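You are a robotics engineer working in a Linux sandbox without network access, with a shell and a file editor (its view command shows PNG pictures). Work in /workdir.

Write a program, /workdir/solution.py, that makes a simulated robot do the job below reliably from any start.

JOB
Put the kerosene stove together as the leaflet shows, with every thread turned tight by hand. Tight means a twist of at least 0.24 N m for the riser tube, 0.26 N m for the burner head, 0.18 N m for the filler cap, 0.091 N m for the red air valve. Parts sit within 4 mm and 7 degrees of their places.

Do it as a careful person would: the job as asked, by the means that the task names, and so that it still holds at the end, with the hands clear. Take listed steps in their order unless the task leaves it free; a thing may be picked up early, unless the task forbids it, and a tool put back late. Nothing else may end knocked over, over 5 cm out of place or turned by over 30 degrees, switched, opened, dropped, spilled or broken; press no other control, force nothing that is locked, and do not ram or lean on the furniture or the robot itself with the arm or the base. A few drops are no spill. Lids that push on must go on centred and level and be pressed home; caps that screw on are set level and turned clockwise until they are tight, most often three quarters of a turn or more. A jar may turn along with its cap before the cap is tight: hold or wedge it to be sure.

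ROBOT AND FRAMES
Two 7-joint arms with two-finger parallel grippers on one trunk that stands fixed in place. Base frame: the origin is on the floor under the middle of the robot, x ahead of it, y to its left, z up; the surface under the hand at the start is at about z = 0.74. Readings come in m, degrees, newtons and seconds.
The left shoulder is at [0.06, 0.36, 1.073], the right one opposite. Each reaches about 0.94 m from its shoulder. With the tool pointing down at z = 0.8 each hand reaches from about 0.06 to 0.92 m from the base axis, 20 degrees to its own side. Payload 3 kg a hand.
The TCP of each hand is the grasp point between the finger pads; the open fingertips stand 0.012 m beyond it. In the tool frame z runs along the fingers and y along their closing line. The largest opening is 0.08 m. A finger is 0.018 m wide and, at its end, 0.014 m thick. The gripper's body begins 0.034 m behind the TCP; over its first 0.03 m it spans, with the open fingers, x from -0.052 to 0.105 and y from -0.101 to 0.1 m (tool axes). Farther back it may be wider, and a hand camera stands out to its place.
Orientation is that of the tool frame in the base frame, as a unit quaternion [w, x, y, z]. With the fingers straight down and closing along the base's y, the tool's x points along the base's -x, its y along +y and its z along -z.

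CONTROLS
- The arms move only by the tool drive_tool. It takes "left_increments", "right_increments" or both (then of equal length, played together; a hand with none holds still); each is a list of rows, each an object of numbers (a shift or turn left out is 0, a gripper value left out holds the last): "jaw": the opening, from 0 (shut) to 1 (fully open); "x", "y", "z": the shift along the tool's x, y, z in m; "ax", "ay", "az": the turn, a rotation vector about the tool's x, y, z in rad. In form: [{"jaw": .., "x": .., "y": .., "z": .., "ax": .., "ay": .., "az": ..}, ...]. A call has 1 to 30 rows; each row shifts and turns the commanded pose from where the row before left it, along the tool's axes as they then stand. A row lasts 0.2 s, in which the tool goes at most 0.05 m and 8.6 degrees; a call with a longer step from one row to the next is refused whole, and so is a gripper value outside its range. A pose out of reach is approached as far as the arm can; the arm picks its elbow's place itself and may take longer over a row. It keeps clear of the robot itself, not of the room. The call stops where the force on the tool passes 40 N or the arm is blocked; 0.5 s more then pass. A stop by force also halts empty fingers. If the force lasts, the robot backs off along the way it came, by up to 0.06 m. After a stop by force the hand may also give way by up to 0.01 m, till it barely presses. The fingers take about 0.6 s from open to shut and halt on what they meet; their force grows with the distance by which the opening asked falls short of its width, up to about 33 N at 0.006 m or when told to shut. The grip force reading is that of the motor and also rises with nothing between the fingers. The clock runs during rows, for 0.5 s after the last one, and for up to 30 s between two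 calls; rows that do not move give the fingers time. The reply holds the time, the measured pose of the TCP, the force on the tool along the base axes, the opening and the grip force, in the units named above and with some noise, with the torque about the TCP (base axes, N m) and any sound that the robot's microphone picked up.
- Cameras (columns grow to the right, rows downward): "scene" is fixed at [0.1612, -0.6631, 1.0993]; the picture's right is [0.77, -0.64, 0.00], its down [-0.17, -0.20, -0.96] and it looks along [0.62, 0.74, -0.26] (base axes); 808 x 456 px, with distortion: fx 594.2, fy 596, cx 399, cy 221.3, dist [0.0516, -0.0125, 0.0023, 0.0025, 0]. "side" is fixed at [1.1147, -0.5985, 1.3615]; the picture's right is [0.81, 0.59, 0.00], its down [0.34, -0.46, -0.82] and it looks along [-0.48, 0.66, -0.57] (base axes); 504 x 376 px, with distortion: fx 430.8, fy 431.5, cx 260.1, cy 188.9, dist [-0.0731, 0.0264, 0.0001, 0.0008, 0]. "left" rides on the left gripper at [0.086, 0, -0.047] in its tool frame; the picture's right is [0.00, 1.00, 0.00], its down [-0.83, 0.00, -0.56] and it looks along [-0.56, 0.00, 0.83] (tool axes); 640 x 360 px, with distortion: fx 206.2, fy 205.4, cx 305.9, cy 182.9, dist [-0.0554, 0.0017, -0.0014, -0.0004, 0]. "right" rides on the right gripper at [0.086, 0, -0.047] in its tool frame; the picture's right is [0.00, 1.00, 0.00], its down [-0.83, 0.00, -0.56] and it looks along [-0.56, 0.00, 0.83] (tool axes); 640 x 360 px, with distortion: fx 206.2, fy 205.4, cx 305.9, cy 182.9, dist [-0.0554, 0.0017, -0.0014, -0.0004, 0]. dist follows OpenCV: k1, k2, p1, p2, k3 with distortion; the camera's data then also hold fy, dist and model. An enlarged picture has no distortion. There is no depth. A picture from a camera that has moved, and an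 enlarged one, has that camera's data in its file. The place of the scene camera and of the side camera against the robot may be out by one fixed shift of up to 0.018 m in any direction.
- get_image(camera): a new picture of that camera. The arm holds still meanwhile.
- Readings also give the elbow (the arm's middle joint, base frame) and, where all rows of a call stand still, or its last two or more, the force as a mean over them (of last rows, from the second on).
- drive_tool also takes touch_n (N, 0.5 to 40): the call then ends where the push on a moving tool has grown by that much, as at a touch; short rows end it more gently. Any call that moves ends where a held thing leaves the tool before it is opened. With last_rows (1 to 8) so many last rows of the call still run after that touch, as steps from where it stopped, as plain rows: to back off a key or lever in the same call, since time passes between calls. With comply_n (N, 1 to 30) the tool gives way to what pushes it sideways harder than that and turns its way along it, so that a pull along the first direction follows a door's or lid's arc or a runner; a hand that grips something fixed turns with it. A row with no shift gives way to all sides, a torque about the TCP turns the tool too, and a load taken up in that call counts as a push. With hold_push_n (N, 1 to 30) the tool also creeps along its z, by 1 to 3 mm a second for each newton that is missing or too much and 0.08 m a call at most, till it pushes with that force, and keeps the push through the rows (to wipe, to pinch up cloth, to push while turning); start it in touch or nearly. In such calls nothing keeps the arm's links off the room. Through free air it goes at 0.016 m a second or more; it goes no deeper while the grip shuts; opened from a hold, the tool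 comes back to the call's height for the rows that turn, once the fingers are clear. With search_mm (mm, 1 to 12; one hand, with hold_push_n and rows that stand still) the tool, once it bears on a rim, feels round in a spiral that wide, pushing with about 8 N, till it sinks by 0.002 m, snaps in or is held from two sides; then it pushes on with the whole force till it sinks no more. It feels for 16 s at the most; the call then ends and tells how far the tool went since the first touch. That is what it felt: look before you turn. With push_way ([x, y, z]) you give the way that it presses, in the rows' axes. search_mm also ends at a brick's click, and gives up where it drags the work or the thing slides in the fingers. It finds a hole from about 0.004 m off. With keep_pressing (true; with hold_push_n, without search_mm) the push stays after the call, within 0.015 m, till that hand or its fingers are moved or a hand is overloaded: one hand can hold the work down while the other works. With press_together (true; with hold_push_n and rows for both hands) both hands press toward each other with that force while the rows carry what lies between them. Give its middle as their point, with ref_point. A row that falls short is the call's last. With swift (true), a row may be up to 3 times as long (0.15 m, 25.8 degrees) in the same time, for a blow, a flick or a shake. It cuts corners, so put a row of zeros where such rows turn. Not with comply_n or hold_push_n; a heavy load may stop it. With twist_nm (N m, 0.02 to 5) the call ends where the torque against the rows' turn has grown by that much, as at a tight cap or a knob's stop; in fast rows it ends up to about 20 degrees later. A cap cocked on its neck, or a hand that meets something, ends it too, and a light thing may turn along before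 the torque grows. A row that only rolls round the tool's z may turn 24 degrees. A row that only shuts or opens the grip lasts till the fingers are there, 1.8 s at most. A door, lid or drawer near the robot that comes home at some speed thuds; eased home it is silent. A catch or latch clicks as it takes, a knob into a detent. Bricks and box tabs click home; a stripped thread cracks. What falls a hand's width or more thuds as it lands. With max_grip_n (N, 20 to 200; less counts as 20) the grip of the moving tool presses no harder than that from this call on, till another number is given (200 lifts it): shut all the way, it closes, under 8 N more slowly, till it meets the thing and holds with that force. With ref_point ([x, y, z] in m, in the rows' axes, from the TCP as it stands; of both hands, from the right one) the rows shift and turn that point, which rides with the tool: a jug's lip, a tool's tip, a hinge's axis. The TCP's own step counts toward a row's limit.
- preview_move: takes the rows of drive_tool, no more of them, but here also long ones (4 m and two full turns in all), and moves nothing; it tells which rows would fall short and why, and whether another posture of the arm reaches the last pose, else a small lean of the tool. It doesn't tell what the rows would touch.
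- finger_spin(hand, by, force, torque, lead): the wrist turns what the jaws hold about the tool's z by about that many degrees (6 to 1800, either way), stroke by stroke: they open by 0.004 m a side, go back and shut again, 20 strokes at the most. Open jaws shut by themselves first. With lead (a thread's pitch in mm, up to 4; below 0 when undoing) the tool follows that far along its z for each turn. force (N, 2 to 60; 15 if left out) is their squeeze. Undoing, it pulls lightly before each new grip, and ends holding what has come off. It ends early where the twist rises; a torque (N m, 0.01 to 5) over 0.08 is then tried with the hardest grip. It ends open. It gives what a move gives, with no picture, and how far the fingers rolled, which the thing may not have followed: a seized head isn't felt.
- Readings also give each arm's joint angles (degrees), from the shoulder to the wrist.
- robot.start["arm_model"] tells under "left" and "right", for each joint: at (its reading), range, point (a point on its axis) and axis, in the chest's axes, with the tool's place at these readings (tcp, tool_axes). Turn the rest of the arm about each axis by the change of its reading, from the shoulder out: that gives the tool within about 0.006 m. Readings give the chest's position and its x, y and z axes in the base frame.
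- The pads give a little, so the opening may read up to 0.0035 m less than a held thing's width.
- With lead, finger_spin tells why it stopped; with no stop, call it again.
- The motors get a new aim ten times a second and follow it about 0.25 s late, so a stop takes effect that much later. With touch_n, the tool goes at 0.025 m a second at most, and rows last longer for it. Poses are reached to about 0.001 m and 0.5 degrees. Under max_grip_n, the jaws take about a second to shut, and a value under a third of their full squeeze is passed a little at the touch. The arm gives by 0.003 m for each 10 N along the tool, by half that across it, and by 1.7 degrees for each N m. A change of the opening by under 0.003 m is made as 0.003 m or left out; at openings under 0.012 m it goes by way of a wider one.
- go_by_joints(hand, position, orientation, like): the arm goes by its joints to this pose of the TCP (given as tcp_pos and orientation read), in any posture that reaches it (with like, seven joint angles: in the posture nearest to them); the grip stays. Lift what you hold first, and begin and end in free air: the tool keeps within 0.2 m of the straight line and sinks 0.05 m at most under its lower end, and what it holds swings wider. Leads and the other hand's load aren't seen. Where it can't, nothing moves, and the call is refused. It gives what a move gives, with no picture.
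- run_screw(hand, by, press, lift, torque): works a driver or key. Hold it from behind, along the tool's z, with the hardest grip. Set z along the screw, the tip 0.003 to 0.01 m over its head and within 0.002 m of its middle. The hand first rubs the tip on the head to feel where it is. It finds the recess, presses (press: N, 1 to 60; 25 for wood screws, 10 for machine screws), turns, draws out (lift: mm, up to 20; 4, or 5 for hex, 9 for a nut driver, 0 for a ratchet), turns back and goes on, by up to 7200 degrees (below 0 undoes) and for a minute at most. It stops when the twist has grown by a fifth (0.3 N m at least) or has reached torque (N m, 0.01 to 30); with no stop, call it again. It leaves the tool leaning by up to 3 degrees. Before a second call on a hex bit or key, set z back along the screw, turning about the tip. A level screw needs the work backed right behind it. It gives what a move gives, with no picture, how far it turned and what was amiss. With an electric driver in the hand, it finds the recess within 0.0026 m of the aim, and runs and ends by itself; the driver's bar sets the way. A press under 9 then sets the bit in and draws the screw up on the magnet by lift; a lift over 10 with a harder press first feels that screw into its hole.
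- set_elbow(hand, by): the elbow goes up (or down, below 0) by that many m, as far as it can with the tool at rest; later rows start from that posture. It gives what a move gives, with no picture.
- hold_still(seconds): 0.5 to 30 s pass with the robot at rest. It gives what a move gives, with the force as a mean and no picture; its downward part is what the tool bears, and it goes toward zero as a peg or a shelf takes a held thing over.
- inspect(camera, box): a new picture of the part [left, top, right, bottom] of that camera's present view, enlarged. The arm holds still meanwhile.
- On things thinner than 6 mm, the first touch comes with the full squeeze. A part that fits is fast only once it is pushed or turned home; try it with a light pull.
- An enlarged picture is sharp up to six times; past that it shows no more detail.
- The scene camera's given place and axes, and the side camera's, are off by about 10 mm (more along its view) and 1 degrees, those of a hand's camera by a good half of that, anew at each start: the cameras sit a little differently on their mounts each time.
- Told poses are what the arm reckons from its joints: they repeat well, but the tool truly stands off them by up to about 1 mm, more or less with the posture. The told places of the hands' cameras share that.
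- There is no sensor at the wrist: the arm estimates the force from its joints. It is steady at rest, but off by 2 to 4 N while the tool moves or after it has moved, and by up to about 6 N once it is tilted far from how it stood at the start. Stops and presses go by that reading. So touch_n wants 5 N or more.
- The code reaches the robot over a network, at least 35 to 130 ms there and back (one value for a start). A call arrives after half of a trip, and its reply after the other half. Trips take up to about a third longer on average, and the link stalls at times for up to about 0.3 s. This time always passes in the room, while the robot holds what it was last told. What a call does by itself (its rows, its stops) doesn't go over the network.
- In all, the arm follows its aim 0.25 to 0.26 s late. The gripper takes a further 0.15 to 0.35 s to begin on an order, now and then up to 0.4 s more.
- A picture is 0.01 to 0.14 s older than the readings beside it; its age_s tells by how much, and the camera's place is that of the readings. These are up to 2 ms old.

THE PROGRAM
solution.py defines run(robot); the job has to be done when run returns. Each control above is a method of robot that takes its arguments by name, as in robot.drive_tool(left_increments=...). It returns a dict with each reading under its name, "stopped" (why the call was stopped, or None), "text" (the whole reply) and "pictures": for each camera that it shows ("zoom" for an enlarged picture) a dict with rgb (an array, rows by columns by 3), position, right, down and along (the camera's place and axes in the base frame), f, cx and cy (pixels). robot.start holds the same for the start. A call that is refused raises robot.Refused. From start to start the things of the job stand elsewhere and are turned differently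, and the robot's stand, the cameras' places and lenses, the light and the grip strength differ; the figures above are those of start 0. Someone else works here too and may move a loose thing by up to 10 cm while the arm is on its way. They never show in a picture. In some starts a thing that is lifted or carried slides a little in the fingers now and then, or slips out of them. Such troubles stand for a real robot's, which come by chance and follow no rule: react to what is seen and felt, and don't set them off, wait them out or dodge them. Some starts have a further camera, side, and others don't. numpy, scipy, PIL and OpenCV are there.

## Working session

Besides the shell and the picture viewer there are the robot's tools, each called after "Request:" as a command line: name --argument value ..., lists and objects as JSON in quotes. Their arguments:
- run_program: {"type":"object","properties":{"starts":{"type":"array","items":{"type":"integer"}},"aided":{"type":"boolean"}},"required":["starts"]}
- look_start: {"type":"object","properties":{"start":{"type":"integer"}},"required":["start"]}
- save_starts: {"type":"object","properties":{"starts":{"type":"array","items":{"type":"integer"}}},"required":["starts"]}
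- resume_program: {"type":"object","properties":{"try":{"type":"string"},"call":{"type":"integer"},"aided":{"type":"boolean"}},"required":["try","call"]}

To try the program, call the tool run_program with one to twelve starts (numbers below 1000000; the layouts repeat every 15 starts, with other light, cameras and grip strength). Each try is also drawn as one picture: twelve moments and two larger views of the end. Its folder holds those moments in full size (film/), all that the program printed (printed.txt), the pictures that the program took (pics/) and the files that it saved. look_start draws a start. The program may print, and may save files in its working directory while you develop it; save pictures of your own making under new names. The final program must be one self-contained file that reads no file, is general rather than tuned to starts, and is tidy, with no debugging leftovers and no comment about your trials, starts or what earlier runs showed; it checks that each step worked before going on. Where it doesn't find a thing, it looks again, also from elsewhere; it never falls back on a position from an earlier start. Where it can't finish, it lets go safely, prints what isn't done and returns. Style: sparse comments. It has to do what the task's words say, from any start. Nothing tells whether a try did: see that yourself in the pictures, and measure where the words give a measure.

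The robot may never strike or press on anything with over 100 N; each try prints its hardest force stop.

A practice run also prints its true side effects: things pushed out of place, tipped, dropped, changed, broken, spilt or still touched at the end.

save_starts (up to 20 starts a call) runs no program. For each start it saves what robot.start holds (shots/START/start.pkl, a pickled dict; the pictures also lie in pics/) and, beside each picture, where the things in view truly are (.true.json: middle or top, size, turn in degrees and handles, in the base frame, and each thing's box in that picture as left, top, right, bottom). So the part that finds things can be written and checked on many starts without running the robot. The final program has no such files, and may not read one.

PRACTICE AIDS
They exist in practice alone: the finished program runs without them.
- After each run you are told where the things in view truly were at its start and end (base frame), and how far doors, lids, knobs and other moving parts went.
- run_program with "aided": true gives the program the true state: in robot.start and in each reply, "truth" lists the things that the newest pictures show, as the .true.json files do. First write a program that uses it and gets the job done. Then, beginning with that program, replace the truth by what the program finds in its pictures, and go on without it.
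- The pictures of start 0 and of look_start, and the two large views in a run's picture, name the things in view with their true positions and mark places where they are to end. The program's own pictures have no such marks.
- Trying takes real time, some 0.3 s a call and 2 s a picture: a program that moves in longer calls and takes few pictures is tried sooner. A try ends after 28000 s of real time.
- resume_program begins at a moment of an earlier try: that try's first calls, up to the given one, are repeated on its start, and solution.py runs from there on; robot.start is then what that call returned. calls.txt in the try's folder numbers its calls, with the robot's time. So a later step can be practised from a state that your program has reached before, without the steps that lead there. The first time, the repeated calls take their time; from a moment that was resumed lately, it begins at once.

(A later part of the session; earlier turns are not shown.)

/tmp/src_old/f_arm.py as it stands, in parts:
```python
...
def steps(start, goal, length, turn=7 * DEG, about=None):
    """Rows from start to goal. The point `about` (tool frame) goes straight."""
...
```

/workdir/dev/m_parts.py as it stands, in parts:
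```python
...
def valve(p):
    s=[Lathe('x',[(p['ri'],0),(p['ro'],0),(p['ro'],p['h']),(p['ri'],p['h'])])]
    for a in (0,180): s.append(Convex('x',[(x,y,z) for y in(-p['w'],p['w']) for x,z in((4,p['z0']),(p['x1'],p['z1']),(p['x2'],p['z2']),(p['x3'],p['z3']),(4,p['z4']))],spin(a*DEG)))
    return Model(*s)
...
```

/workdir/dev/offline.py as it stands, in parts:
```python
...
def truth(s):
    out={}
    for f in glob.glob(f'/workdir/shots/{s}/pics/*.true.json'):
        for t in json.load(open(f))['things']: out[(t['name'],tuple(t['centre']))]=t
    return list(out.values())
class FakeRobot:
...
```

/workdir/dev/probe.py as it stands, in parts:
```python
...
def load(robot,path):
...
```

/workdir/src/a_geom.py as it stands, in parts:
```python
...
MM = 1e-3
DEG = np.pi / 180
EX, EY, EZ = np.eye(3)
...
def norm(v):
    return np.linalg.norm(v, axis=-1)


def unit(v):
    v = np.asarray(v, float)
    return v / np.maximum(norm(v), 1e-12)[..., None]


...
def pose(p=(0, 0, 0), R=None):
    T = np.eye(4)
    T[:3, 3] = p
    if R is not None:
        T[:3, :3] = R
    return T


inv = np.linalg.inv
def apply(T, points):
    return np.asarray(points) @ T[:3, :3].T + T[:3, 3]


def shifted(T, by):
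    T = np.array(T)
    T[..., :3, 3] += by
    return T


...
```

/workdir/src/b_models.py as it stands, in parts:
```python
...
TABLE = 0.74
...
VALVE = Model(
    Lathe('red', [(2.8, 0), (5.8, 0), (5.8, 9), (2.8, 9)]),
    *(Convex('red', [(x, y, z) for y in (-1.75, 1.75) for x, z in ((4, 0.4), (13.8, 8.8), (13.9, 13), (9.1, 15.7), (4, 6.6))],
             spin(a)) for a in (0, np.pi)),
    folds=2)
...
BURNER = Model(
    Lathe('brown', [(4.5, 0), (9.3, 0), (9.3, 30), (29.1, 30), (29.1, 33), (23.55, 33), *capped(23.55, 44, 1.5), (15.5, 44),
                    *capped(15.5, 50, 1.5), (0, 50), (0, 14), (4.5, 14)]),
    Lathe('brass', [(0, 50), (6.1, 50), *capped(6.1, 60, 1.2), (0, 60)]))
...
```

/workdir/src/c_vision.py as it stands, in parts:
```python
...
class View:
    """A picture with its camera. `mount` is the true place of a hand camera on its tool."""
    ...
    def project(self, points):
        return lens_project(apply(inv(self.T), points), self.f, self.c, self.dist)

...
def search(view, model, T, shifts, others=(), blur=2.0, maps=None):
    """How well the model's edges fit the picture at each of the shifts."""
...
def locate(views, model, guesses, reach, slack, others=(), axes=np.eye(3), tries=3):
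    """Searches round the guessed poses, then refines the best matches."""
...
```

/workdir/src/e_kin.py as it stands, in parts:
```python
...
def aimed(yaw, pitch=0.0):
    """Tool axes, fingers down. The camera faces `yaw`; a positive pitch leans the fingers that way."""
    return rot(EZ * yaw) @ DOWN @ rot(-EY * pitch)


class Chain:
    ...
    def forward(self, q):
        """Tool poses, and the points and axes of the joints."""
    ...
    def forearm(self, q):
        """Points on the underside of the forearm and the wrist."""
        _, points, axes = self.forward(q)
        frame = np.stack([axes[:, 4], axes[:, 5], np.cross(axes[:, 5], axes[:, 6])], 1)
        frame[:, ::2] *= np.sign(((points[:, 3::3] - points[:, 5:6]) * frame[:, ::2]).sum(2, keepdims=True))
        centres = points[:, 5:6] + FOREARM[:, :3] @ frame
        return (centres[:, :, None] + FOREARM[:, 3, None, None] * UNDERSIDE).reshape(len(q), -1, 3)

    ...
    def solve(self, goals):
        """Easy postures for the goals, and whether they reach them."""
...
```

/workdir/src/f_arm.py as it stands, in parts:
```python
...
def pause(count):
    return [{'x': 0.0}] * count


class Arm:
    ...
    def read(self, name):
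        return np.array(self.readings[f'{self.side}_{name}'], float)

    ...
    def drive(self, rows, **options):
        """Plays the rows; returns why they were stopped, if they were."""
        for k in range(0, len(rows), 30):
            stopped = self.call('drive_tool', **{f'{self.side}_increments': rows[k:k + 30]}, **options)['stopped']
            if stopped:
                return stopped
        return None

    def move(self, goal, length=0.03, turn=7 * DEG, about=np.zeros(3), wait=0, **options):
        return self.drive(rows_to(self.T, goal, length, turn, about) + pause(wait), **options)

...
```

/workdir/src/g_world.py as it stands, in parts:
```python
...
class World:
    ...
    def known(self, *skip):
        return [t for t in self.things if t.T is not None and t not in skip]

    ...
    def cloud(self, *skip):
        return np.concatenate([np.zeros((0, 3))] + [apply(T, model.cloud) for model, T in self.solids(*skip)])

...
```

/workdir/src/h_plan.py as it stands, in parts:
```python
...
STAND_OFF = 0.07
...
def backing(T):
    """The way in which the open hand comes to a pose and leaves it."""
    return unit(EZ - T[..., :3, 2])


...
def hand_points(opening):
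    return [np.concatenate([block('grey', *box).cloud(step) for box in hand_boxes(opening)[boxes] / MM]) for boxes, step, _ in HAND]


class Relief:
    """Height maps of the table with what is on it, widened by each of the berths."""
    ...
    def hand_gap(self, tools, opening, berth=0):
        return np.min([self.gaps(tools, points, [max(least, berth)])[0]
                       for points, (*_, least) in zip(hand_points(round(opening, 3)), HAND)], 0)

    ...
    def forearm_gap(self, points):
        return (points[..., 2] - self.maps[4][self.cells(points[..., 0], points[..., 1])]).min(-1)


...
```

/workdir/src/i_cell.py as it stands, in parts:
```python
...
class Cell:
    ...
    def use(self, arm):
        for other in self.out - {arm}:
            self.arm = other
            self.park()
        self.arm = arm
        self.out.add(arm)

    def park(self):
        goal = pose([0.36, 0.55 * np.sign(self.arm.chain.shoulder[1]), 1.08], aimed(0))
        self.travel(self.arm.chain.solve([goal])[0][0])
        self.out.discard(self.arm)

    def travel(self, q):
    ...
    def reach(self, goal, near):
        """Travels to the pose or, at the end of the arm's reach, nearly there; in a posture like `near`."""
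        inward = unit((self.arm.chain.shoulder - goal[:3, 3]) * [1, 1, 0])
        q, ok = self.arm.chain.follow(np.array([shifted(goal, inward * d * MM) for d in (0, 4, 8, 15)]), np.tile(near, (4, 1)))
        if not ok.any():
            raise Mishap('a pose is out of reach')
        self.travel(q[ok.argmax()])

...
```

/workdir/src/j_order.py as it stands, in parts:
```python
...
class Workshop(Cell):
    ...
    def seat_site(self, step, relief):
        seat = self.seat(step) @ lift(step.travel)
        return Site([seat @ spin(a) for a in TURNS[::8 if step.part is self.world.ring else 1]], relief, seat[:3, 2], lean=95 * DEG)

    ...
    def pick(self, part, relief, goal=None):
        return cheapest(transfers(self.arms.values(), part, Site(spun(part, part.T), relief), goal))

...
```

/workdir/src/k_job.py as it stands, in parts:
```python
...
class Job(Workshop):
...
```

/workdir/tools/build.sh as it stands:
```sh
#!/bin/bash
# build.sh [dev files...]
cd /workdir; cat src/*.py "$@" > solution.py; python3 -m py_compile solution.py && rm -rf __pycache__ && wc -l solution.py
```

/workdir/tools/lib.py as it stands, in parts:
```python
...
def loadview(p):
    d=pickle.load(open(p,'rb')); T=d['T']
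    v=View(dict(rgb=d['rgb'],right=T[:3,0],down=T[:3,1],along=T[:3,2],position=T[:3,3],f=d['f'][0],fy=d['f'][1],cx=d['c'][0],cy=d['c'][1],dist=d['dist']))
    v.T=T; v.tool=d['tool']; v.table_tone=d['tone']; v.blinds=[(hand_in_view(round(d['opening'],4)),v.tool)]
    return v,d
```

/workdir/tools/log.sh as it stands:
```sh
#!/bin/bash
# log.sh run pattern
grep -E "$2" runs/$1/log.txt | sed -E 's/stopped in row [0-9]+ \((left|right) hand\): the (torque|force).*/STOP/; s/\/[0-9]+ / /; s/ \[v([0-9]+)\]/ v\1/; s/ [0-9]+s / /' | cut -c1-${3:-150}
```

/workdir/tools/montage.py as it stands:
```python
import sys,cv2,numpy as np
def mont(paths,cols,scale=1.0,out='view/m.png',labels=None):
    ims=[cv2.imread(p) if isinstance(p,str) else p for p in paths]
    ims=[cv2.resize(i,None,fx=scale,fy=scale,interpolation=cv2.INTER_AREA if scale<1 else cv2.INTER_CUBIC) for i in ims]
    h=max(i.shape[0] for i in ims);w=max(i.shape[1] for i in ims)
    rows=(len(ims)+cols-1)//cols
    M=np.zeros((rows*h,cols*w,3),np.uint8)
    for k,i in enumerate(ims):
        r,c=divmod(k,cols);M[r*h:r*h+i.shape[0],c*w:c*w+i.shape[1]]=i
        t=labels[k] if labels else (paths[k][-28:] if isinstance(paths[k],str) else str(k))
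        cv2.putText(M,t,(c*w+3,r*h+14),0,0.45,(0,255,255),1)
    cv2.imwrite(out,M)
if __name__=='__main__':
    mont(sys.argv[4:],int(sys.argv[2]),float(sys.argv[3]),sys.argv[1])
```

```bash
cd /workdir; tools/log.sh 025_start55 '' 170 | sed -n '/carry_out air valve/,$p' | head -40; echo; tools/log.sh 025_start51 '' 190 | sed -n '/carry_out inner/,$p' | head -30; echo; tools/log.sh 025_start57 'blob|make way|take|shift|MISHAP|CHECKPOINT prep|study' 150 | grep -v None | head -50
```

```text
#224 CHECKPOINT carry_out air valve 
#224 take air valve left 1.85 pitch -80 [0. 10.15 14.06] lean 11 80 goal [728.66 127.48 856.44] 0 
#231 measure air valve 0.44 0.89 [-0.76 -0.06 -0.32] [595.3 414.92 746.84] v24
#233 at grasp [0.4 0.36 -0.41] [-0.9 1.3 -0.9] 
#238 table -0.0 [0.3 0.2 -0.3] 
#239 gripped 27.0 27.7 30.2 [0.5 0.3 -0.5] 
#246 in hand air valve 0.41 0.41 [3.25 0.16 -2.07] [0.02 1.91 0.07] v25
#248 tank 0.51 [-0.74 -1.66 -0.59] [-0.15 0.27 -0.1 ] [696.41 169.31 739.32] v26
#253 above [-0.34 -0.07 -0.03] [0.6 -3.9 0.1] 
#255 inserted 4.3 [-0.08 -0.22 4.28] [1.2 -6.8 -0.1] 
#256 STOP drive_tool stopped in row 2 (left hand): it sank and bears again, or is held from two sides; the commanded pose is now the measured one 
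#256 searched 2.8 [0.61 -3.26 2.8 ] [-0.8 -3.8 -0.2] 
#259 in hand air valve 0.43 0.43 [0.3 -0.06 -0.22] [0.04 0.13 0.19] v27
#261 tank 0.51 [1.12 -2.55 -0.35] [0.22 -0.16 0.1 ] [697.53 166.76 738.97] v28
#265 above [0.08 0.06 -0.01] [0.1 -3.7 -0.8] 
#267 inserted 4.3 [0.35 -0.14 4.28] [-1.5 -4.8 0.1] 
#268 STOP drive_tool stopped in row 2 (left hand): it sank and bears again, or is held from two sides; the commanded pose is now the measured one 
#268 searched 3.2 [1.03 -0.09 3.18] [1.6 -3.1 0.2] 
#271 in hand air valve 0.41 0.42 [0.32 0.04 -0.48] [-0. -0.68 -0.02] v29
#273 tank 0.5 [0.26 -0.67 0.4 ] [-0.18 0.19 1.23] [697.79 166.09 739.37] v30
#278 above [-0.44 -0.55 -0.49] [-1. -3.6 0.3] 
#280 inserted 2.9 [-0.15 -1.12 2.91] [1.2 -5.9 0. ] 
#281 STOP drive_tool stopped in row 2 (left hand): it sank and bears again, or is held from two sides; the commanded pose is now the measured one 
#281 searched 2.8 [1.9 -2.88 2.84] [3.3 -6.1 0. ] 
#282 MISHAP the air valve does not go onto its seat 
#282 MISHAP there is no place to put the air valve 
#282 MISHAP there is no place to put the air valve 
#282 MISHAP there is no place to put the air valve 
#282 MISHAP there is no place to put the air valve 
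#282 MISHAP there is no place to put the air valve 
#282 MISHAP there is no place to put the air valve 

#853 CHECKPOINT carry_out inner flame cap 
#853 take inner flame cap left 1.17 pitch -10 [0.56 0. 17.25] lean 10 10 goal [668.51 6.15 907.07] 0 
#865 measure inner flame cap 0.55 0.46 [4.64 -2.46 0.22] [839.26 67.43 738.95] v114
#867 at grasp [3.13 1.19 9.46] [-1.4 -1.6 -1.5] 
#868 MISHAP the fingers met something beside the inner flame cap 
#868 take inner flame cap left 1.28 pitch -20 [1.09 0. 18.61] lean 20 20 goal [668.51 6.15 907.07] 0 
#875 measure inner flame cap 0.64 0.57 [0.1 1.02 0.57] [839.35 68.44 739.51] v115
#876 STOP drive_tool stopped in row 3 (left hand): the arm was blocked (forearm on something outside); the commanded pose is now the measured one 
#876 MISHAP the arm was stopped: stopped in row 3 (left hand): the arm was blocked (forearm on something outside); the commanded pose is now the measured one 
#876 take inner flame cap left 1.58 pitch 20 [-1.09 0. 20.11] lean 20 20 goal [668.51 6.15 907.07] 0 
#884 measure inner flame cap 0.62 0.78 [-5.7 0.74 -1.91] [833.67 69.17 737.6 ] v116
#889 STOP drive_tool stopped in row 3 (left hand): the arm was blocked (forearm on something outside); the commanded pose is now the measured one 
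#889 at grasp [-1.33 8.69 40.32] [0.5 -1.4 -1.2] 
#890 MISHAP the fingers met something beside the inner flame cap 
#890 take inner flame cap left 1.34 pitch 10 [-0.56 0. 18.75] lean 10 10 goal [668.51 6.15 907.07] 0 
#896 measure inner flame cap 0.6 0.85 [-0.16 0.12 0.67] [833.5 69.29 738.26] v117
#898 at grasp [3.57 1.29 10.08] [-0.5 -2.4 0.2] 
#899 MISHAP the fingers met something beside the inner flame cap 
#899 CHECKPOINT park 

#23 blob [672.83 259.79] 2610 ('pan ring', 1.85, ([682.52, 257.87, 746.65]), 0) 
#24 blob [613.32 57.88] 450 ('filler cap', 1.76, ([614.16, 59.48, 753.82]), 0) 
#25 blob [819.74 122.44] 116 ('air valve', 1.55, ([822.99, 119.88, 745.82]), 90) 
#26 blob [708.32 -41.57] 138 ('strainer', 1.78, ([707.78, -30.28, 751.82]), 1) 
#31 blob [646.25 -202.81] 9223 ('tank', 1.7, ([659.98, -161.49, 795.74]), 0) 
#32 blob [664.27 -332.3 ] 344 ('riser tube', 1.62, ([659.37, -324.49, 752.2 ]), 90) 
#33 blob [815.32 -180.13] 205 ('plunger', 1.89, ([802.56, -158.58, 771.12]), 0) 
#34 blob [875.15 -101.21] 70 ('inner flame cap', 1.75, ([875.56, -98.75, 746.81]), 0) 
#44 blob [824.75 -398.59] 3740 ('block', 1.85, ([820.34, -393.96, 752.69]), 1) 
#45 blob [698.87 -571.91] 953 ('wind guard', 1.76, ([698.21, -562.99, 755.71]), 0) 
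#46 blob [585.77 -340.11] 808 ('spirit cup', 1.83, ([587.22, -340.7 , 743.52]), 0) 
#47 blob [688.02 -410.38] 390 ('outer flame cap', 1.9, ([687.39, -405.2 , 753.5 ]), 0) 
#52 blob [980.73 -393.09] 428 ('burner head', 1.66, ([959.54, -390.54, 770.03]), 0) 
#52 CHECKPOINT prepare 
#58 study 0.69 0 [654.43 -158.82 739.96] 0.2 
#58 take strainer right 0.75 pitch -10 [0.56 0. 23.65] lean 10 10 goal [685.99 -202.87 826.67] 0 
#90 take filler cap right 0.38 pitch 0 [0. 0. 17.2] lean 0 0 goal [685.92 -202.67 835.44] 0 
#219 take air valve left 4.26 pitch -100 [0. 10.15 12.94] lean 10 10 goal [650.55 69.45 745.78] 90 
#251 take air valve right 1.86 pitch -90 [0. 10.2 13.5] lean 1 90 goal [686.45 -203.57 857.02] 0 
#397 take plunger right 0.63 pitch 10 [-0.56 0. 62.45] lean 10 36 goal [680.8 -102.35 827.65] 40 
#428 take riser tube right 4.04 pitch 110 [-6.01 0. 15.11] lean 20 20 goal [699.67 70.1 752.9 ] 90 
#453 take riser tube left 1.39 pitch 40 [-5.06 0. 20.15] lean 49 40 goal [654.18 -159.01 833.97] 0 
#610 take spirit cup right 1.08 pitch 0 [0. 0. 17.2] lean 0 0 goal [653.43 -161.33 854.32] 0 
#646 make way burner head ['block'] 
#646 shift block [820.48 -394.05] [790.48 -544.05] 0 [] 
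#646 take block right 0.29 pitch 0 [85. 0. 21.2] lean 1 0 goal [790.48 -544.05 740. ] 0 
#667 take burner head right 3.06 pitch -60 [5.77 0. 49.1 ] lean 60 60 goal [654.58 -159.36 862.29] 0 
#898 MISHAP the burner head does not come tight 
#936 MISHAP the inner flame cap cannot be reached 
#943 blob [881.68 -97.74] 64 ('inner flame cap', 1.82, ([881.46, -95.98, 746.81]), 0) 
#943 MISHAP the inner flame cap cannot be reached 
#948 blob [881.82 -97.74] 63 ('inner flame cap', 1.82, ([881.36, -95.98, 746.92]), 0) 
#948 MISHAP the inner flame cap cannot be reached 
#953 blob [881.68 -97.74] 64 ('inner flame cap', 1.82, ([881.55, -96. , 746.68]), 0) 
#953 MISHAP the inner flame cap cannot be reached 
#958 blob [881.66 -97.64] 64 ('inner flame cap', 1.83, ([881.44, -95.97, 746.86]), 0) 
#958 shift block [790.87 -544.53] [820.48 -394.05] 1 [] 
#958 take block right 0.29 pitch 0 [85. 0. 21.2] lean 0 0 goal [820.48 -394.05 740. ] 0 
```

```bash
cd /workdir; ls runs/025_start51/film runs/025_start55/film; grep -E '^ *(86[5-8]|87[5-6]|889|89[6-9]) ' runs/025_start51/calls.txt; ls runs/025_start51/pics | tail -5; python3 tools/montage.py view/m.png 3 0.8 runs/025_start51/v/{114,115,117}.jpg runs/025_start55/v/{24,25,26}.jpg
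```

```text
runs/025_start51/film:
00_0s.png
01_37s.png
02_103s.png
03_147s.png
04_207s.png
05_315s.png
06_493s.png
07_680s.png
08_840s.png
09_990s.png
10_1226s.png
11_1427s.png

runs/025_start55/film:
00_0s.png
01_22s.png
02_39s.png
03_67s.png
04_108s.png
05_127s.png
06_160s.png
07_188s.png
08_241s.png
09_315s.png
10_374s.png
11_450s.png
865 1378.0 s inspect
866 1379.5 s drive_tool
867 1381.7 s drive_tool
868 1383.0 s drive_tool
875 1388.4 s inspect
876 1390.9 s drive_tool
889 1407.9 s drive_tool
896 1413.5 s inspect
897 1415.0 s drive_tool
898 1417.0 s drive_tool
899 1418.2 s drive_tool
943_zoom.png
954_left.json
954_left.png
955_zoom.json
955_zoom.png
```

View /workdir/view/m.png

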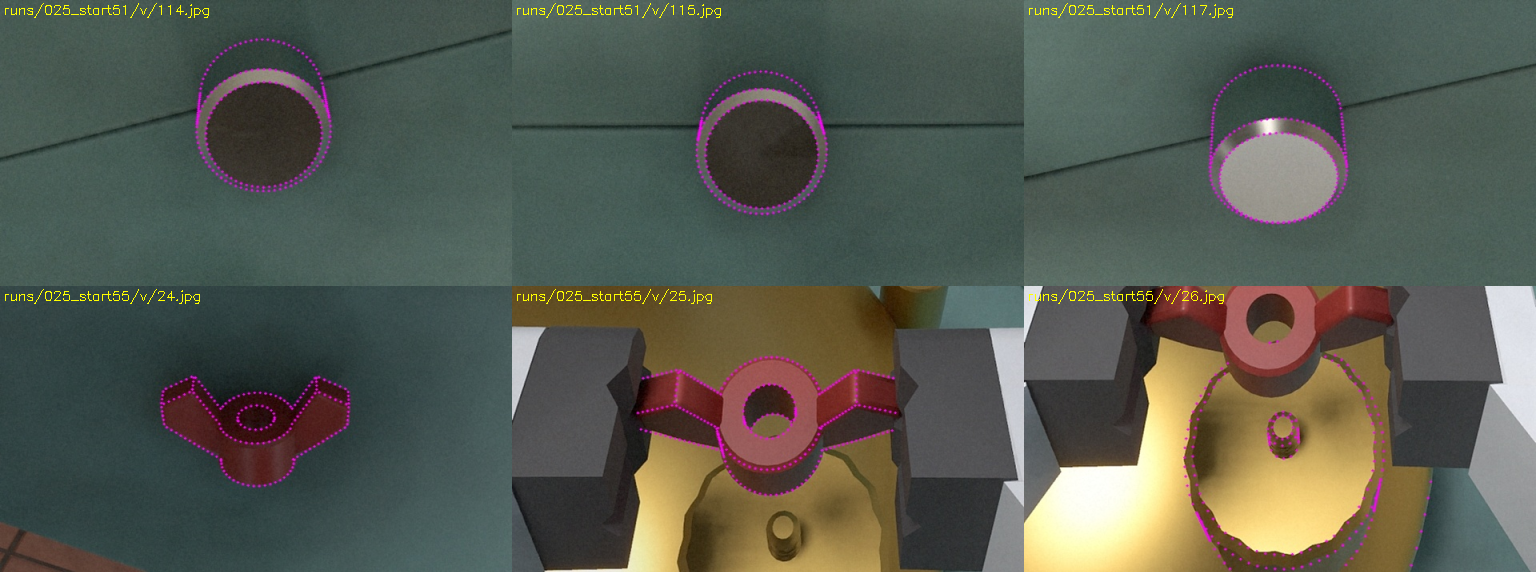

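```bash
cd /workdir; for r in 024_start45 025_start{49,51,53,54,55,56,57,58}; do echo $r; tools/log.sh $r '' 130 | sed -n '/carry_out air/,/tighten air/p' | grep -E 'take|measure|table|gripped|in hand|inserted|searched' | sed -E 's/^#[0-9]+ //; s/air valve//; s/goal.*//' | tail -7 | cut -c1-75; done
```

```text
024_start45
measure  0.52 0.84 [2.12 0.21 1.96] [752.39 405.04 741.96] v7
take  left 0.77 pitch 0 [0. 0. 12.7] lean 0 0 
measure  0.47 0.94 [3.48 0.36 1.38] [755.9 405.39 743.34] v8
table -0.5 [-1. 0.8 -1.6] 
gripped 11.6 11.6 31.9 [-1.1 0.7 -1.6] 
in hand  0.54 0.54 [-2. 0.14 2.85] [0.08 -0.36 0. ] v9
inserted -0.3 [-0.1 0.2 -0.29] [0.3 0.5 -0.2] 
025_start49
take  left 5.73 pitch 40 [0. 10.66 14.45] lean 50 39 
measure  0.58 0.97 [-0.6 0.84 -0.11] [699.61 253.92 746.87] v25
table -0.6 [1.6 -0.4 0.7] 
gripped 26.9 27.7 35.2 [1.7 -0.4 0.5] 
in hand  0.62 0.62 [0.91 -0.21 -0.29] [0.05 0.06 -0.05] v26
inserted -0.2 [0.83 0.2 -0.2 ] [0.7 -0.1 -0.7] 
025_start51
take  left 1.87 pitch -80 [0. 10.15 14.06] lean 11 80 
measure  0.49 0.87 [5.31 -0.43 -2.41] [611.33 418.35 744.27] v25
table -2.8 [2.1 -0.6 2.4] 
gripped 26.9 27.7 37.4 [3. 0.6 3.7] 
in hand  0.41 0.41 [1.72 -0.07 -1.28] [0.02 1.92 0.16] v26
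inserted 7.0 [0.35 -0.18 7.02] [0.5 0.2 -2.5] 
searched 2.3 [5.16 4.27 2.3 ] [-6.8 3.1 0.4] 
025_start53
take  left 2.06 pitch -90 [0. 10.2 13.5] lean 1 90 
measure  0.59 0.93 [0.78 -0.07 0.25] [592.09 343.09 746.05] v30
table -0.6 [0.2 -0.5 1.8] 
gripped 27.3 27.7 26.1 [0.4 -0.4 1.6] 
in hand  0.44 0.44 [-0.08 -0. -0.65] [0. 0.19 0.03] v31
inserted 0.8 [-0.35 0.47 0.78] [0.7 3. 2. ] 
025_start54
take  left 1.89 pitch -90 [0. 8.2 13.5] lean 0 90 
measure  0.56 0.93 [-0.81 0.64 1.03] [619.72 310.4 747.32] v32
table 0.3 [0.3 0.3 0.7] 
gripped 27.0 27.7 38.7 [0.6 0.3 0.6] 
in hand  0.45 0.45 [1.75 0.11 -0.89] [-0. 1.92 -0.71] v33
inserted 1.5 [0.34 0.02 1.5 ] [1.6 -0.4 0.9] 
025_start55
searched 2.8 [0.61 -3.26 2.8 ] [-0.8 -3.8 -0.2] 
in hand  0.43 0.43 [0.3 -0.06 -0.22] [0.04 0.13 0.19] v27
inserted 4.3 [0.35 -0.14 4.28] [-1.5 -4.8 0.1] 
searched 3.2 [1.03 -0.09 3.18] [1.6 -3.1 0.2] 
in hand  0.41 0.42 [0.32 0.04 -0.48] [-0. -0.68 -0.02] v29
inserted 2.9 [-0.15 -1.12 2.91] [1.2 -5.9 0. ] 
searched 2.8 [1.9 -2.88 2.84] [3.3 -6.1 0. ] 
025_start56
take  left 1.81 pitch -90 [0. 8.2 15. ] lean 1 90 
measure  0.62 0.97 [-0.81 0.61 0.3 ] [638.26 275.44 746.46] v23
table -0.1 [0.9 0.8 0.6] 
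gripped 27.1 27.7 30.6 [1.2 0.7 0.4] 
in hand  0.43 0.44 [1.52 -0.02 -1.37] [0. 1.24 -0.05] v24
inserted 5.4 [0.03 -0.05 5.42] [0.7 2.3 -1.2] 
searched -0.3 [-3.01 3.85 -0.28] [-5.2 4. 0.1] 
025_start57
take  right 1.86 pitch -90 [0. 10.2 13.5] lean 1 90 
measure  0.54 0.89 [1.3 0.7 1.05] [650.51 69.58 746.98] v28
table 0.2 [0. -0.2 1.7] 
gripped 26.5 27.7 27.8 [0.1 -0.2 1.5] 
in hand  0.45 0.45 [0.96 0.02 -0.48] [-0.01 1.51 0.8 ] v29
inserted 5.7 [0.37 0.41 5.69] [-0.9 1.5 0.7] 
searched 0.7 [-0.44 -0.11 0.66] [0. 1.4 0. ] 
025_start58
take  left 2.0 pitch -90 [0. 10.2 13.5] lean 0 90 
measure  0.54 0.94 [-2.95 -0.5 0.72] [606.29 243.37 746.1 ] v25
table -0.8 [0.5 -0.2 1.7] 
gripped 27.2 27.7 30.1 [0.2 0.2 1.7] 
in hand  0.43 0.43 [0.82 -0.19 -0.53] [-0. 0.62 0.62] v26
inserted 0.0 [0.01 0.12 0.05] [-2.2 2.3 -2.6] 
```

```bash
cd /workdir; cat > dev/r.py <<'E'
def run(robot):
    r=robot.start
    for k in ('left_joint angles','left_tcp_pos','left_elbow'): print(k,r[k])
    for cam in ('scene','side'):
        try:
            p=robot.get_image(camera=cam)['pictures'][cam]; cv2.imwrite(cam+'_own.png',p['rgb'][...,::-1])
        except Exception as e: print(e)
E
tools/build.sh dev/rec.py dev/probe.py dev/r.py
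```

```text
2197 solution.py
```

```bash
cd /workdir; grep -h calibrated runs/025_*/log.txt | cut -d' ' -f4- | paste - - | cut -c1-150; cat > /tmp/m.py <<'E'
exec(open('/workdir/dev/offline.py').read())
import re
w=World(); by={t.name:t for t in w.things}; NM={'strainer':'fuel strainer','plunger':'pump plunger','spirit cup':'copper spirit cup','air valve':'red air valve'}
E={}
for run in sorted(glob.glob('/workdir/runs/025_*')):
    n=int(run.split('start')[1]); tr={t['name']:np.array(t['centre']) for t in truth(n%15)}; out=[]
    for l in open(run+'/log.txt'):
        m=re.search(r'measure ([a-z ]+) 0\..*\[v(\d+)\]',l)
        if not m or m[1] in('tank','block','pan ring'): continue
        v,d=loadview(f'{run}/v/{m[2]}.pkl'); T0=d['things'][0]; th=by[m[1]]; M=th.model; others=[(globals()[k],T) for k,T in d['others'] if k]
        c=tr[NM.get(m[1],m[1])]; mid=(M.low+M.high)/2
        if norm((apply(T0,mid)-c)[:2])>0.008: continue
        G=shifted(T0,EZ*(TABLE-apply(T0,M.cloud)[:,2].min())); tilt=.004 if T0[2,2]>.98 else .015
        T,e=locate([v],M,[G],[7*MM,7*MM,0],[6*MM,6*MM,0.05*MM,tilt,tilt,.1],others)
        f=unit(v.T[:3,2]*[1,1,0]); a=(apply(T0,mid)-c)@f/MM; b=(apply(T,mid)-c)@f/MM
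        out.append((a,b,(T0-G)[2,3]/MM,e-float(l.split(m[1])[1].split()[0])))
    o=np.array(out); print(n,len(o),'now',o[:,0].mean().round(1),o[:,0].std().round(1),'anchored',o[:,1].mean().round(1),o[:,1].std().round(1),'dz',o[:,2].mean().round(1),o[:,2].std().round(1),'de',o[:,3].mean().round(2),o[:,3].min().round(2))
E
python3 /tmp/m.py
```

```text
left 0.47 [8.22 -2.2 -12.73] [-0.48 0.14 0.48] 	right 0.44 [-7.33 1.6 4.63] [0.18 0.74 -0.11] 
left 0.46 [-4.88 -2.56 -5.47] [-0.31 -0.21 0.1 ] 	right 0.47 [-0.5 2.67 3.74] [-0.36 -0.29 0.68] 
left 0.48 [-4.23 -1.61 -5.23] [-0.24 0.34 0.37] 	right 0.46 [0.25 -2.7 -3.81] [0.07 -0.04 -0.61] 
left 0.54 [1.45 1.38 2.72] [0.23 0.52 -0.01] 	right 0.47 [-10.33 2.77 5.3 ] [0.44 -0.03 -0.62] 
left 0.48 [-2.9 5.37 2.57] [-0.02 -0.26 -0.22] 	right 0.55 [2.59 -1.03 6.31] [-0.01 -0.1 0.05] 
left 0.52 [3.56 2.29 1.9 ] [0.03 -0.54 0.14] 	right 0.49 [8.64 2.11 -2.99] [-0.11 -0.5 -0.32] 
left 0.52 [-6.39 4.83 -3.83] [-0.69 0.53 0.37] 	right 0.53 [4.59 -4.49 0.65] [-0.03 -0.37 0.03] 
left 0.45 [-0.21 -0.57 2.49] [0.29 0.07 -0.44] 	right 0.47 [-0.67 0.67 -8.05] [-0.23 -0.22 -0.09] 
49 11 now -0.4 0.8 anchored -0.3 0.9 dz 0.1 0.6 de -0.02 -0.09
51 11 now -2.0 1.3 anchored -2.7 1.9 dz -1.0 0.9 de -0.06 -0.22
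53 10 now -0.6 0.8 anchored -0.6 0.6 dz 0.0 0.3 de -0.01 -0.03
54 10 now -0.2 1.3 anchored 0.5 1.3 dz 1.0 0.3 de -0.07 -0.14
55 2 now 0.8 1.2 anchored 1.2 0.8 dz 0.4 0.4 de -0.0 -0.01
56 10 now -0.3 1.0 anchored -0.1 0.9 dz 0.2 0.3 de -0.0 -0.02
57 7 now 0.5 1.0 anchored 0.9 1.2 dz 0.6 0.4 de -0.03 -0.09
58 10 now 0.3 1.1 anchored 0.1 1.1 dz -0.5 1.6 de 0.03 -0.02
```

```bash
cd /workdir; cat >> dev/offline.py <<'E'
def from_ck(path,n=0):
    g=dict(globals()); exec(open('/workdir/dev/probe.py').read().split('def load(')[1].split('def resume')[0].join(['def load(','']),g); g['CALLS']=[0]
    return g['load'](None.__class__ and type('R',(),dict(start={}))(),path)
E
cat > /tmp/c.py <<'E'
exec(open('/workdir/dev/offline.py').read())
job=from_ck('/workdir/runs/025_start51/ck/853.pkl'); w=job.world; p=w.inner_cap; step=job.steps[p]
relief=Relief(w.cloud(p)); tr=job.pick(p,relief,job.seat_site(step,relief)); arm=tr.arm; T=tr.source@tr.grasp.G
print(tr.pick/DEG,T, relief.forearm_gap(arm.chain.forearm(tr.pick[None])), relief.hand_gap(T[None],0.033))
print(arm.chain.forward(tr.pick[None])[1][0]*1000)
F=arm.chain.forearm(tr.pick[None])[0]
for t in w.known(p):
    d,i=cKDTree(apply(t.T,t.model.cloud)).query(F); H=apply(T,np.concatenate(hand_points(0.033))); d2,_=cKDTree(apply(t.T,t.model.cloud)).query(H)
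    if min(d.min(),d2.min())<0.06: print(t.name,t.middle*1000,d.min()*1000,F[d.argmin()]*1000,d2.min()*1000,apply(inv(T),H[d2.argmin()])*1000)
E
python3 /tmp/c.py
```

```text
[  21.04   79.94   -0.71   37.2    -0.86   53.11 -173.63] [[ 0.95 -0.26  0.17  0.83]
 [-0.26 -0.97 -0.04  0.07]
 [ 0.17 -0.01 -0.99  0.76]
 [ 0.    0.    0.    1.  ]] [0.08] [0.]
[[  59.9   360.   1072.9 ]
 [  59.9   360.   1072.9 ]
 [ 350.3   248.35 1128.03]
 [ 364.12  244.1  1046.87]
 [ 718.94  109.77  945.06]
 [ 718.94  109.77  945.06]
 [ 817.43   73.75  854.5 ]]
block [ 826.71 -169.63  751.91] 193.43052534323743 [776.95  71.67 918.85] 27.882826887278107 [  7.67 102.   -34.  ]
tank [671.01  14.48 797.85] 83.58762954115494 [709.    72.82 911.16] 25.56004016990407 [-32.   104.   -65.64]
strainer [720.99  19.87 837.41] 76.10704026388169 [709.    72.82 911.16] 36.63119876769409 [ -32.     75.64 -107.91]
filler cap [720.98  19.89 844.71] 70.51616655522264 [709.    72.82 911.16] 30.429505546519447 [ -32.     75.64 -107.91]
air valve [720.96  19.94 860.56] 65.94866194966842 [709.    72.82 911.16] 30.283939317218323 [ -32.     75.64 -122.  ]
burner head [668.54   6.09 887.07] 53.32459486672719 [709.    72.82 911.16] 62.7418118474129 [ -27.     98.   -150.67]
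leg 1 [788.59 -77.5  827.  ] 133.50335100749606 [777.29  54.39 945.02] 45.12522306745529 [  3.56 104.   -60.  ]
```

View /workdir/runs/025_start51/film/11_1427s.png

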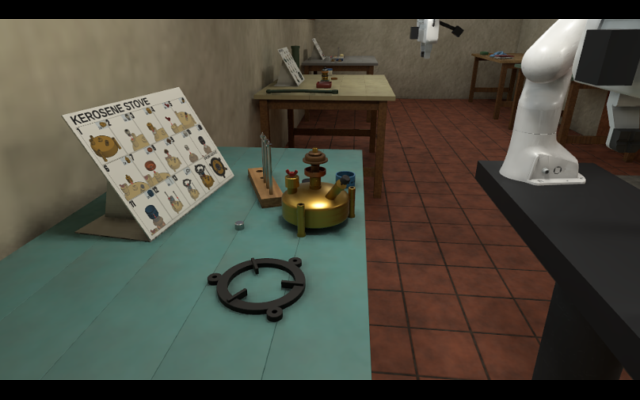

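```bash
cd /workdir; cat > dev/r.py <<'E'
def run(robot):
    job=Job(robot); arm=job.arms['left']; job.use(arm)
    q=np.array([21.04,79.94,-0.71,37.2,-0.86,53.11,-173.63])*DEG
    T=shifted(arm.chain.forward(q[None])[0][0],EZ*0.03)
    def shot(n):
        print(n,(arm.q/DEG).round(0),arm.read('elbow'),arm.T[:3,3].round(3))
        for cam in ('scene','side'):
            try: cv2.imwrite(f'{n}_{cam}_own.png',robot.get_image(camera=cam)['pictures'][cam]['rgb'][...,::-1])
            except Exception as e: pass
    job.reach(shifted(T,backing(T)*STAND_OFF),q); shot(0)
    arm.move(shifted(T,backing(T)*0.028),0.02); print((arm.q/DEG).round(0))
    arm.move(T,4*MM,touch_n=7); shot(1)
    arm.move(shifted(T,EZ*0.1)); print((arm.q/DEG).round(0))
    print(robot.start['arm_model']['left'])
E
tools/build.sh dev/rec.py dev/probe.py dev/r.py
```

```text
2204 solution.py
```

Request:
run_program --starts '[51]' --aided true

```text
start 51: the program ran to its end; ended at 18 s after 13 calls; force stops 0; side effects: none; picture: runs/026_start51/film.png
truly, at the start (base frame, m): stove tank middle [0.618, 0.041, 0.796], turned 164.0 degrees; fuel strainer middle [0.599, 0.281, 0.751], turned 13.0 degrees; pump plunger middle [0.951, -0.335, 0.772], turned -61.0 degrees; copper spirit cup middle [0.607, -0.371, 0.746], turned 113.0 degrees; inner flame cap middle [0.837, 0.069, 0.747], turned -144.0 degrees; outer flame cap middle [0.706, -0.185, 0.753], turned 36.0 degrees; wind guard middle [0.603, -0.227, 0.757], turned 114.0 degrees; stove leg middle [0.792, -0.077, 0.828], turned -68.0 degrees; stove leg middle [0.809, -0.119, 0.828], turned -68.0 degrees; stove leg middle [0.826, -0.161, 0.828], turned -68.0 degrees; pan ring middle [0.75, 0.283,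 0.747], turned 86.0 degrees; filler cap middle [0.832, 0.133, 0.756], turned 59.0 degrees; red air valve middle [0.618, 0.42, 0.746], turned 97.0 degrees; riser tube middle [0.701, -0.272, 0.753], turned -52.0 degrees; burner head middle [0.841, -0.358, 0.77], turned 75.0 degrees
truly, at the end (base frame, m): stove tank middle [0.618, 0.041, 0.796], turned 164.0 degrees; fuel strainer middle [0.599, 0.281, 0.751], turned 13.0 degrees; pump plunger middle [0.951, -0.335, 0.772], turned -61.0 degrees; copper spirit cup middle [0.607, -0.371, 0.746], turned 113.0 degrees; inner flame cap middle [0.758, 0.052, 0.747], turned -145.0 degrees; outer flame cap middle [0.706, -0.185, 0.753], turned 36.0 degrees; wind guard middle [0.603, -0.227, 0.757], turned 114.0 degrees; stove leg middle [0.792, -0.077, 0.828], turned -68.0 degrees; stove leg middle [0.809, -0.119, 0.828], turned -68.0 degrees; stove leg middle [0.826, -0.161, 0.828], turned -68.0 degrees; pan ring middle [0.75, 0.283, 0.747], turned 86.0 degrees; filler cap middle [0.832, 0.133, 0.756], turned 59.0 degrees; red air valve middle [0.618, 0.42, 0.746], turned 97.0 degrees; riser tube middle [0.701, -0.272, 0.753], turned -52.0 degrees; burner head middle [0.841, -0.358, 0.77], turned 75.0 degrees; parts block middle [0.829, -0.17, 0.753], turned -68.0 degrees
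0 [  20.   63.    1.   54.   -3.   54. -173.] [0.36 0.25 1.14] [0.83 0.07 0.86]
[  20.   69.    2.   49.   -3.   52. -173.]
1 [  20.   73.    2.   45.   -4.   52. -172.] [0.37 0.25 1.08] [0.83 0.07 0.79]
[  19.   63.    3.   49.   -4.   58. -173.]
{'at': [12.74, -16.99, 9.17, 130.18, 2.92, 66.62, 20.38], 'range': [[-164.0, 164.0], [-99.0, 99.0], [-164.0, 164.0], [6.0, 174.0], [-164.0, 164.0], [-33.0, 179.0], [-209.0, 119.0]], 'point': [[0.06, 0.36, 0.0], [0.06, 0.36, 0.0], [-0.03, 0.3804, 0.3022], [0.043, 0.3504, 0.326], [0.4027, 0.2124, 0.2493], [0.4027, 0.2124, 0.2493], [0.4852, 0.1817, 0.1423]], 'axis': [[0.0, 0.0, -1.0], [0.2205, 0.9754, 0.0], [0.2849, -0.0644, -0.9564], [0.3664, 0.9293, 0.0466], [-0.8606, 0.3194, 0.3966], [0.3479, 0.9375, -0.0002], [-0.0001, 0.0002, 1.0]], 'slides': [False, False, False, False, False, False, False], 'tcp': [0.4852, 0.1817, 0.0423], 'tool_axes': [[-1.0, -0.0004, -0.0001], [-0.0004, 1.0, -0.0002], [0.0001, -0.0002, -1.0]]}
```

```bash
cd /workdir; ls runs/026_start51; cat > /tmp/c.py <<'E'
exec(open('/workdir/dev/offline.py').read())
job=from_ck('/workdir/runs/025_start51/ck/853.pkl'); arm=job.arms['left']; w=job.world
q=np.array([20,73,2,45,-4,52,-172.])*DEG
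F=arm.chain.forearm(q[None])[0]
for f in sorted(glob.glob('/workdir/runs/026_start51/pics/*.json'))[-2:]:
    d=json.load(open(f)); d['rgb']=cv2.imread(f[:-4]+'png')[...,::-1]; print(f,d.keys())
    v=View(d); im=cv2.resize(v.rgb[...,::-1],None,fx=2,fy=2,interpolation=cv2.INTER_CUBIC)
    for P,c in ((F,(0,0,255)),(apply(w.burner.T,BURNER.cloud[::9]),(0,255,0)),(apply(w.valve.T,VALVE.cloud[::3]),(0,255,255))):
        for u in v.project(P): cv2.circle(im,tuple(map(int,u*2)),2,c,-1)
    cv2.imwrite('/workdir/view/'+f.split('_')[-1][:-5]+'_fa.png',im)
E
python3 /tmp/c.py
```

```text
0_scene_own.png
0_side_own.png
1_scene_own.png
1_side_own.png
calls.txt
film
film.png
pics
printed.txt
solution.py
/workdir/runs/026_start51/pics/013_scene.json dict_keys(['position', 'right', 'down', 'along', 'f', 'cx', 'cy', 'fy', 'dist', 'model', 'age_s', 'rgb'])
/workdir/runs/026_start51/pics/014_side.json dict_keys(['position', 'right', 'down', 'along', 'f', 'cx', 'cy', 'fy', 'dist', 'model', 'age_s', 'rgb'])
```

```bash
cd /workdir; python3 tools/montage.py view/m.png 2 0.62 view/scene_fa.png view/side_fa.png
```

```text
(no output)
```

View /workdir/view/m.png

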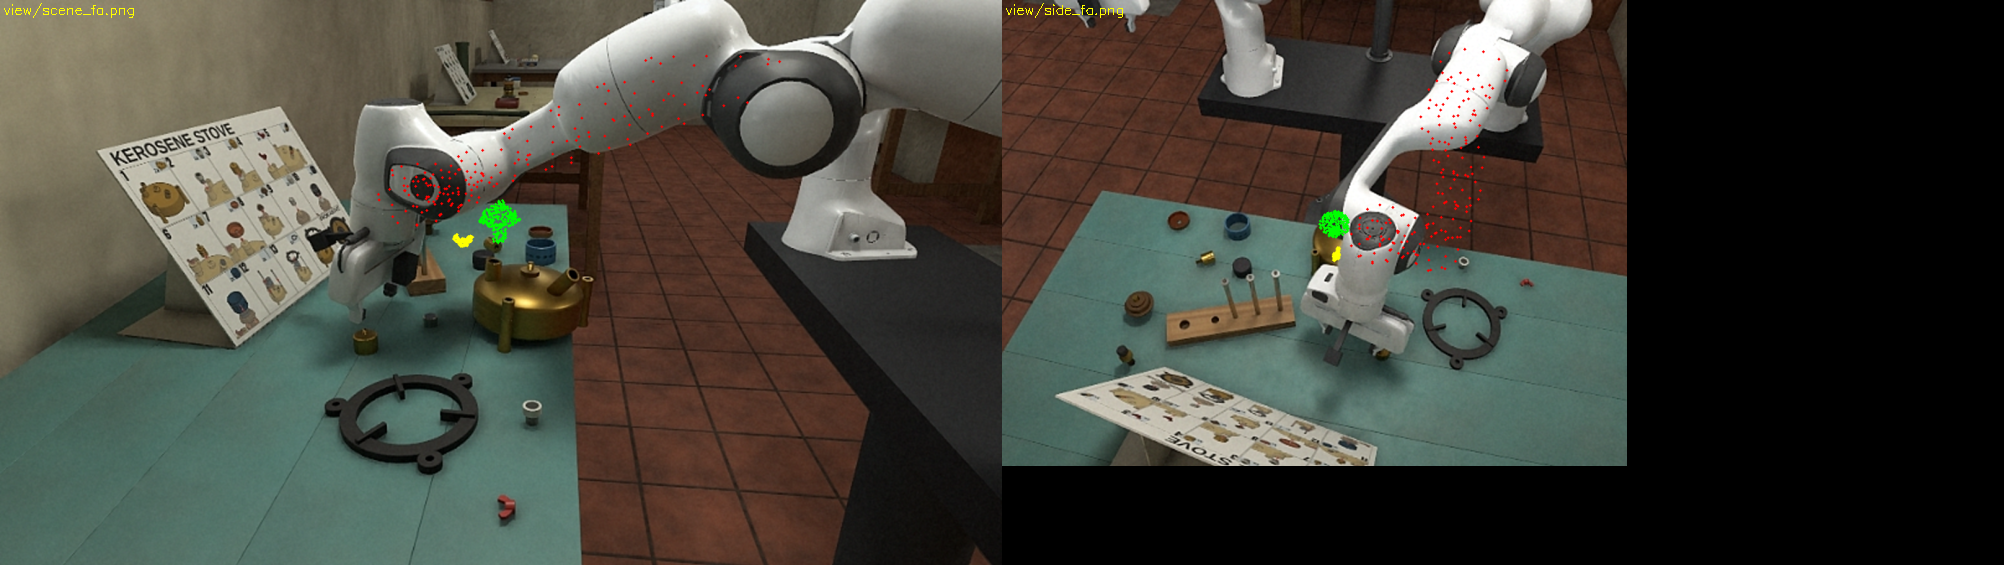

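```bash
cd /workdir; sed -i 's/frame = np.stack(\[axes\[:, 4\], axes\[:, 5\], np.cross/frame = np.stack([axes[:, 4], -axes[:, 5], np.cross/' src/e_kin.py; python3 /tmp/c.py >/dev/null; cat > /tmp/d.py <<'E'
exec(open('/workdir/dev/offline.py').read())
k=0
for n in range(15):
    r=FakeRobot(n); st=r.start
    if 'side' not in st['pictures']: continue
    job=Job(r); v=View(st['pictures']['side']); im=cv2.resize(v.rgb[...,::-1],None,fx=2,fy=2,interpolation=cv2.INTER_CUBIC)
    for a in job.arms.values():
        print(n,a.side,a.chain.axes[5].round(2))
        for u in v.project(a.chain.forearm(a.q[None])[0]): cv2.circle(im,tuple(map(int,u*2)),2,(0,0,255),-1)
    cv2.imwrite(f'/workdir/view/fa{k}.png',im); k+=1
    if k==2: break
E
python3 /tmp/d.py; python3 tools/montage.py view/m.png 3 0.6 view/side_fa.png view/fa0.png view/fa1.png
```

```text
0 left [0.34 0.94 0.  ]
0 right [-0.18  0.98 -0.  ]
1 left [ 0.26  0.97 -0.  ]
1 right [0.75 0.66 0.  ]
```

View /workdir/view/m.png

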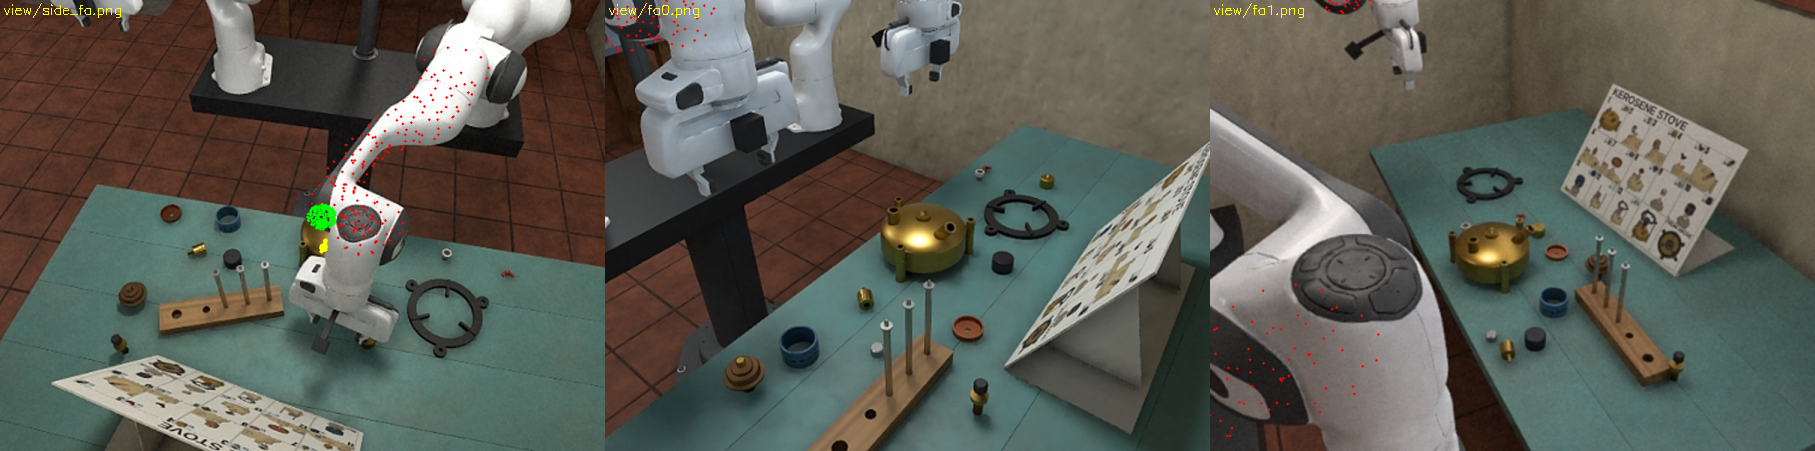

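```bash
cd /workdir; cat > dev/r.py <<'E'
def run(robot):
    job=Job(robot); job.use(job.arms['left']); job.park(); arm=job.arms['right']; job.use(arm)
    job.travel(arm.chain.solve([pose([0.8,-0.1,0.93],aimed(0))])[0][0]); arm.drive(pause(3))
    F=arm.chain.forearm(arm.q[None])[0]; print(arm.q/DEG)
    for cam in ('scene','side'):
        v=View(robot.get_image(camera=cam)['pictures'][cam]); im=cv2.resize(v.rgb[...,::-1],None,fx=2,fy=2,interpolation=cv2.INTER_CUBIC)
        for u in v.project(F): cv2.circle(im,tuple(map(int,u*2)),2,(0,0,255),-1)
        cv2.imwrite(cam+'_own.png',im)
E
tools/build.sh dev/rec.py dev/probe.py dev/r.py
```

```text
2198 solution.py
```

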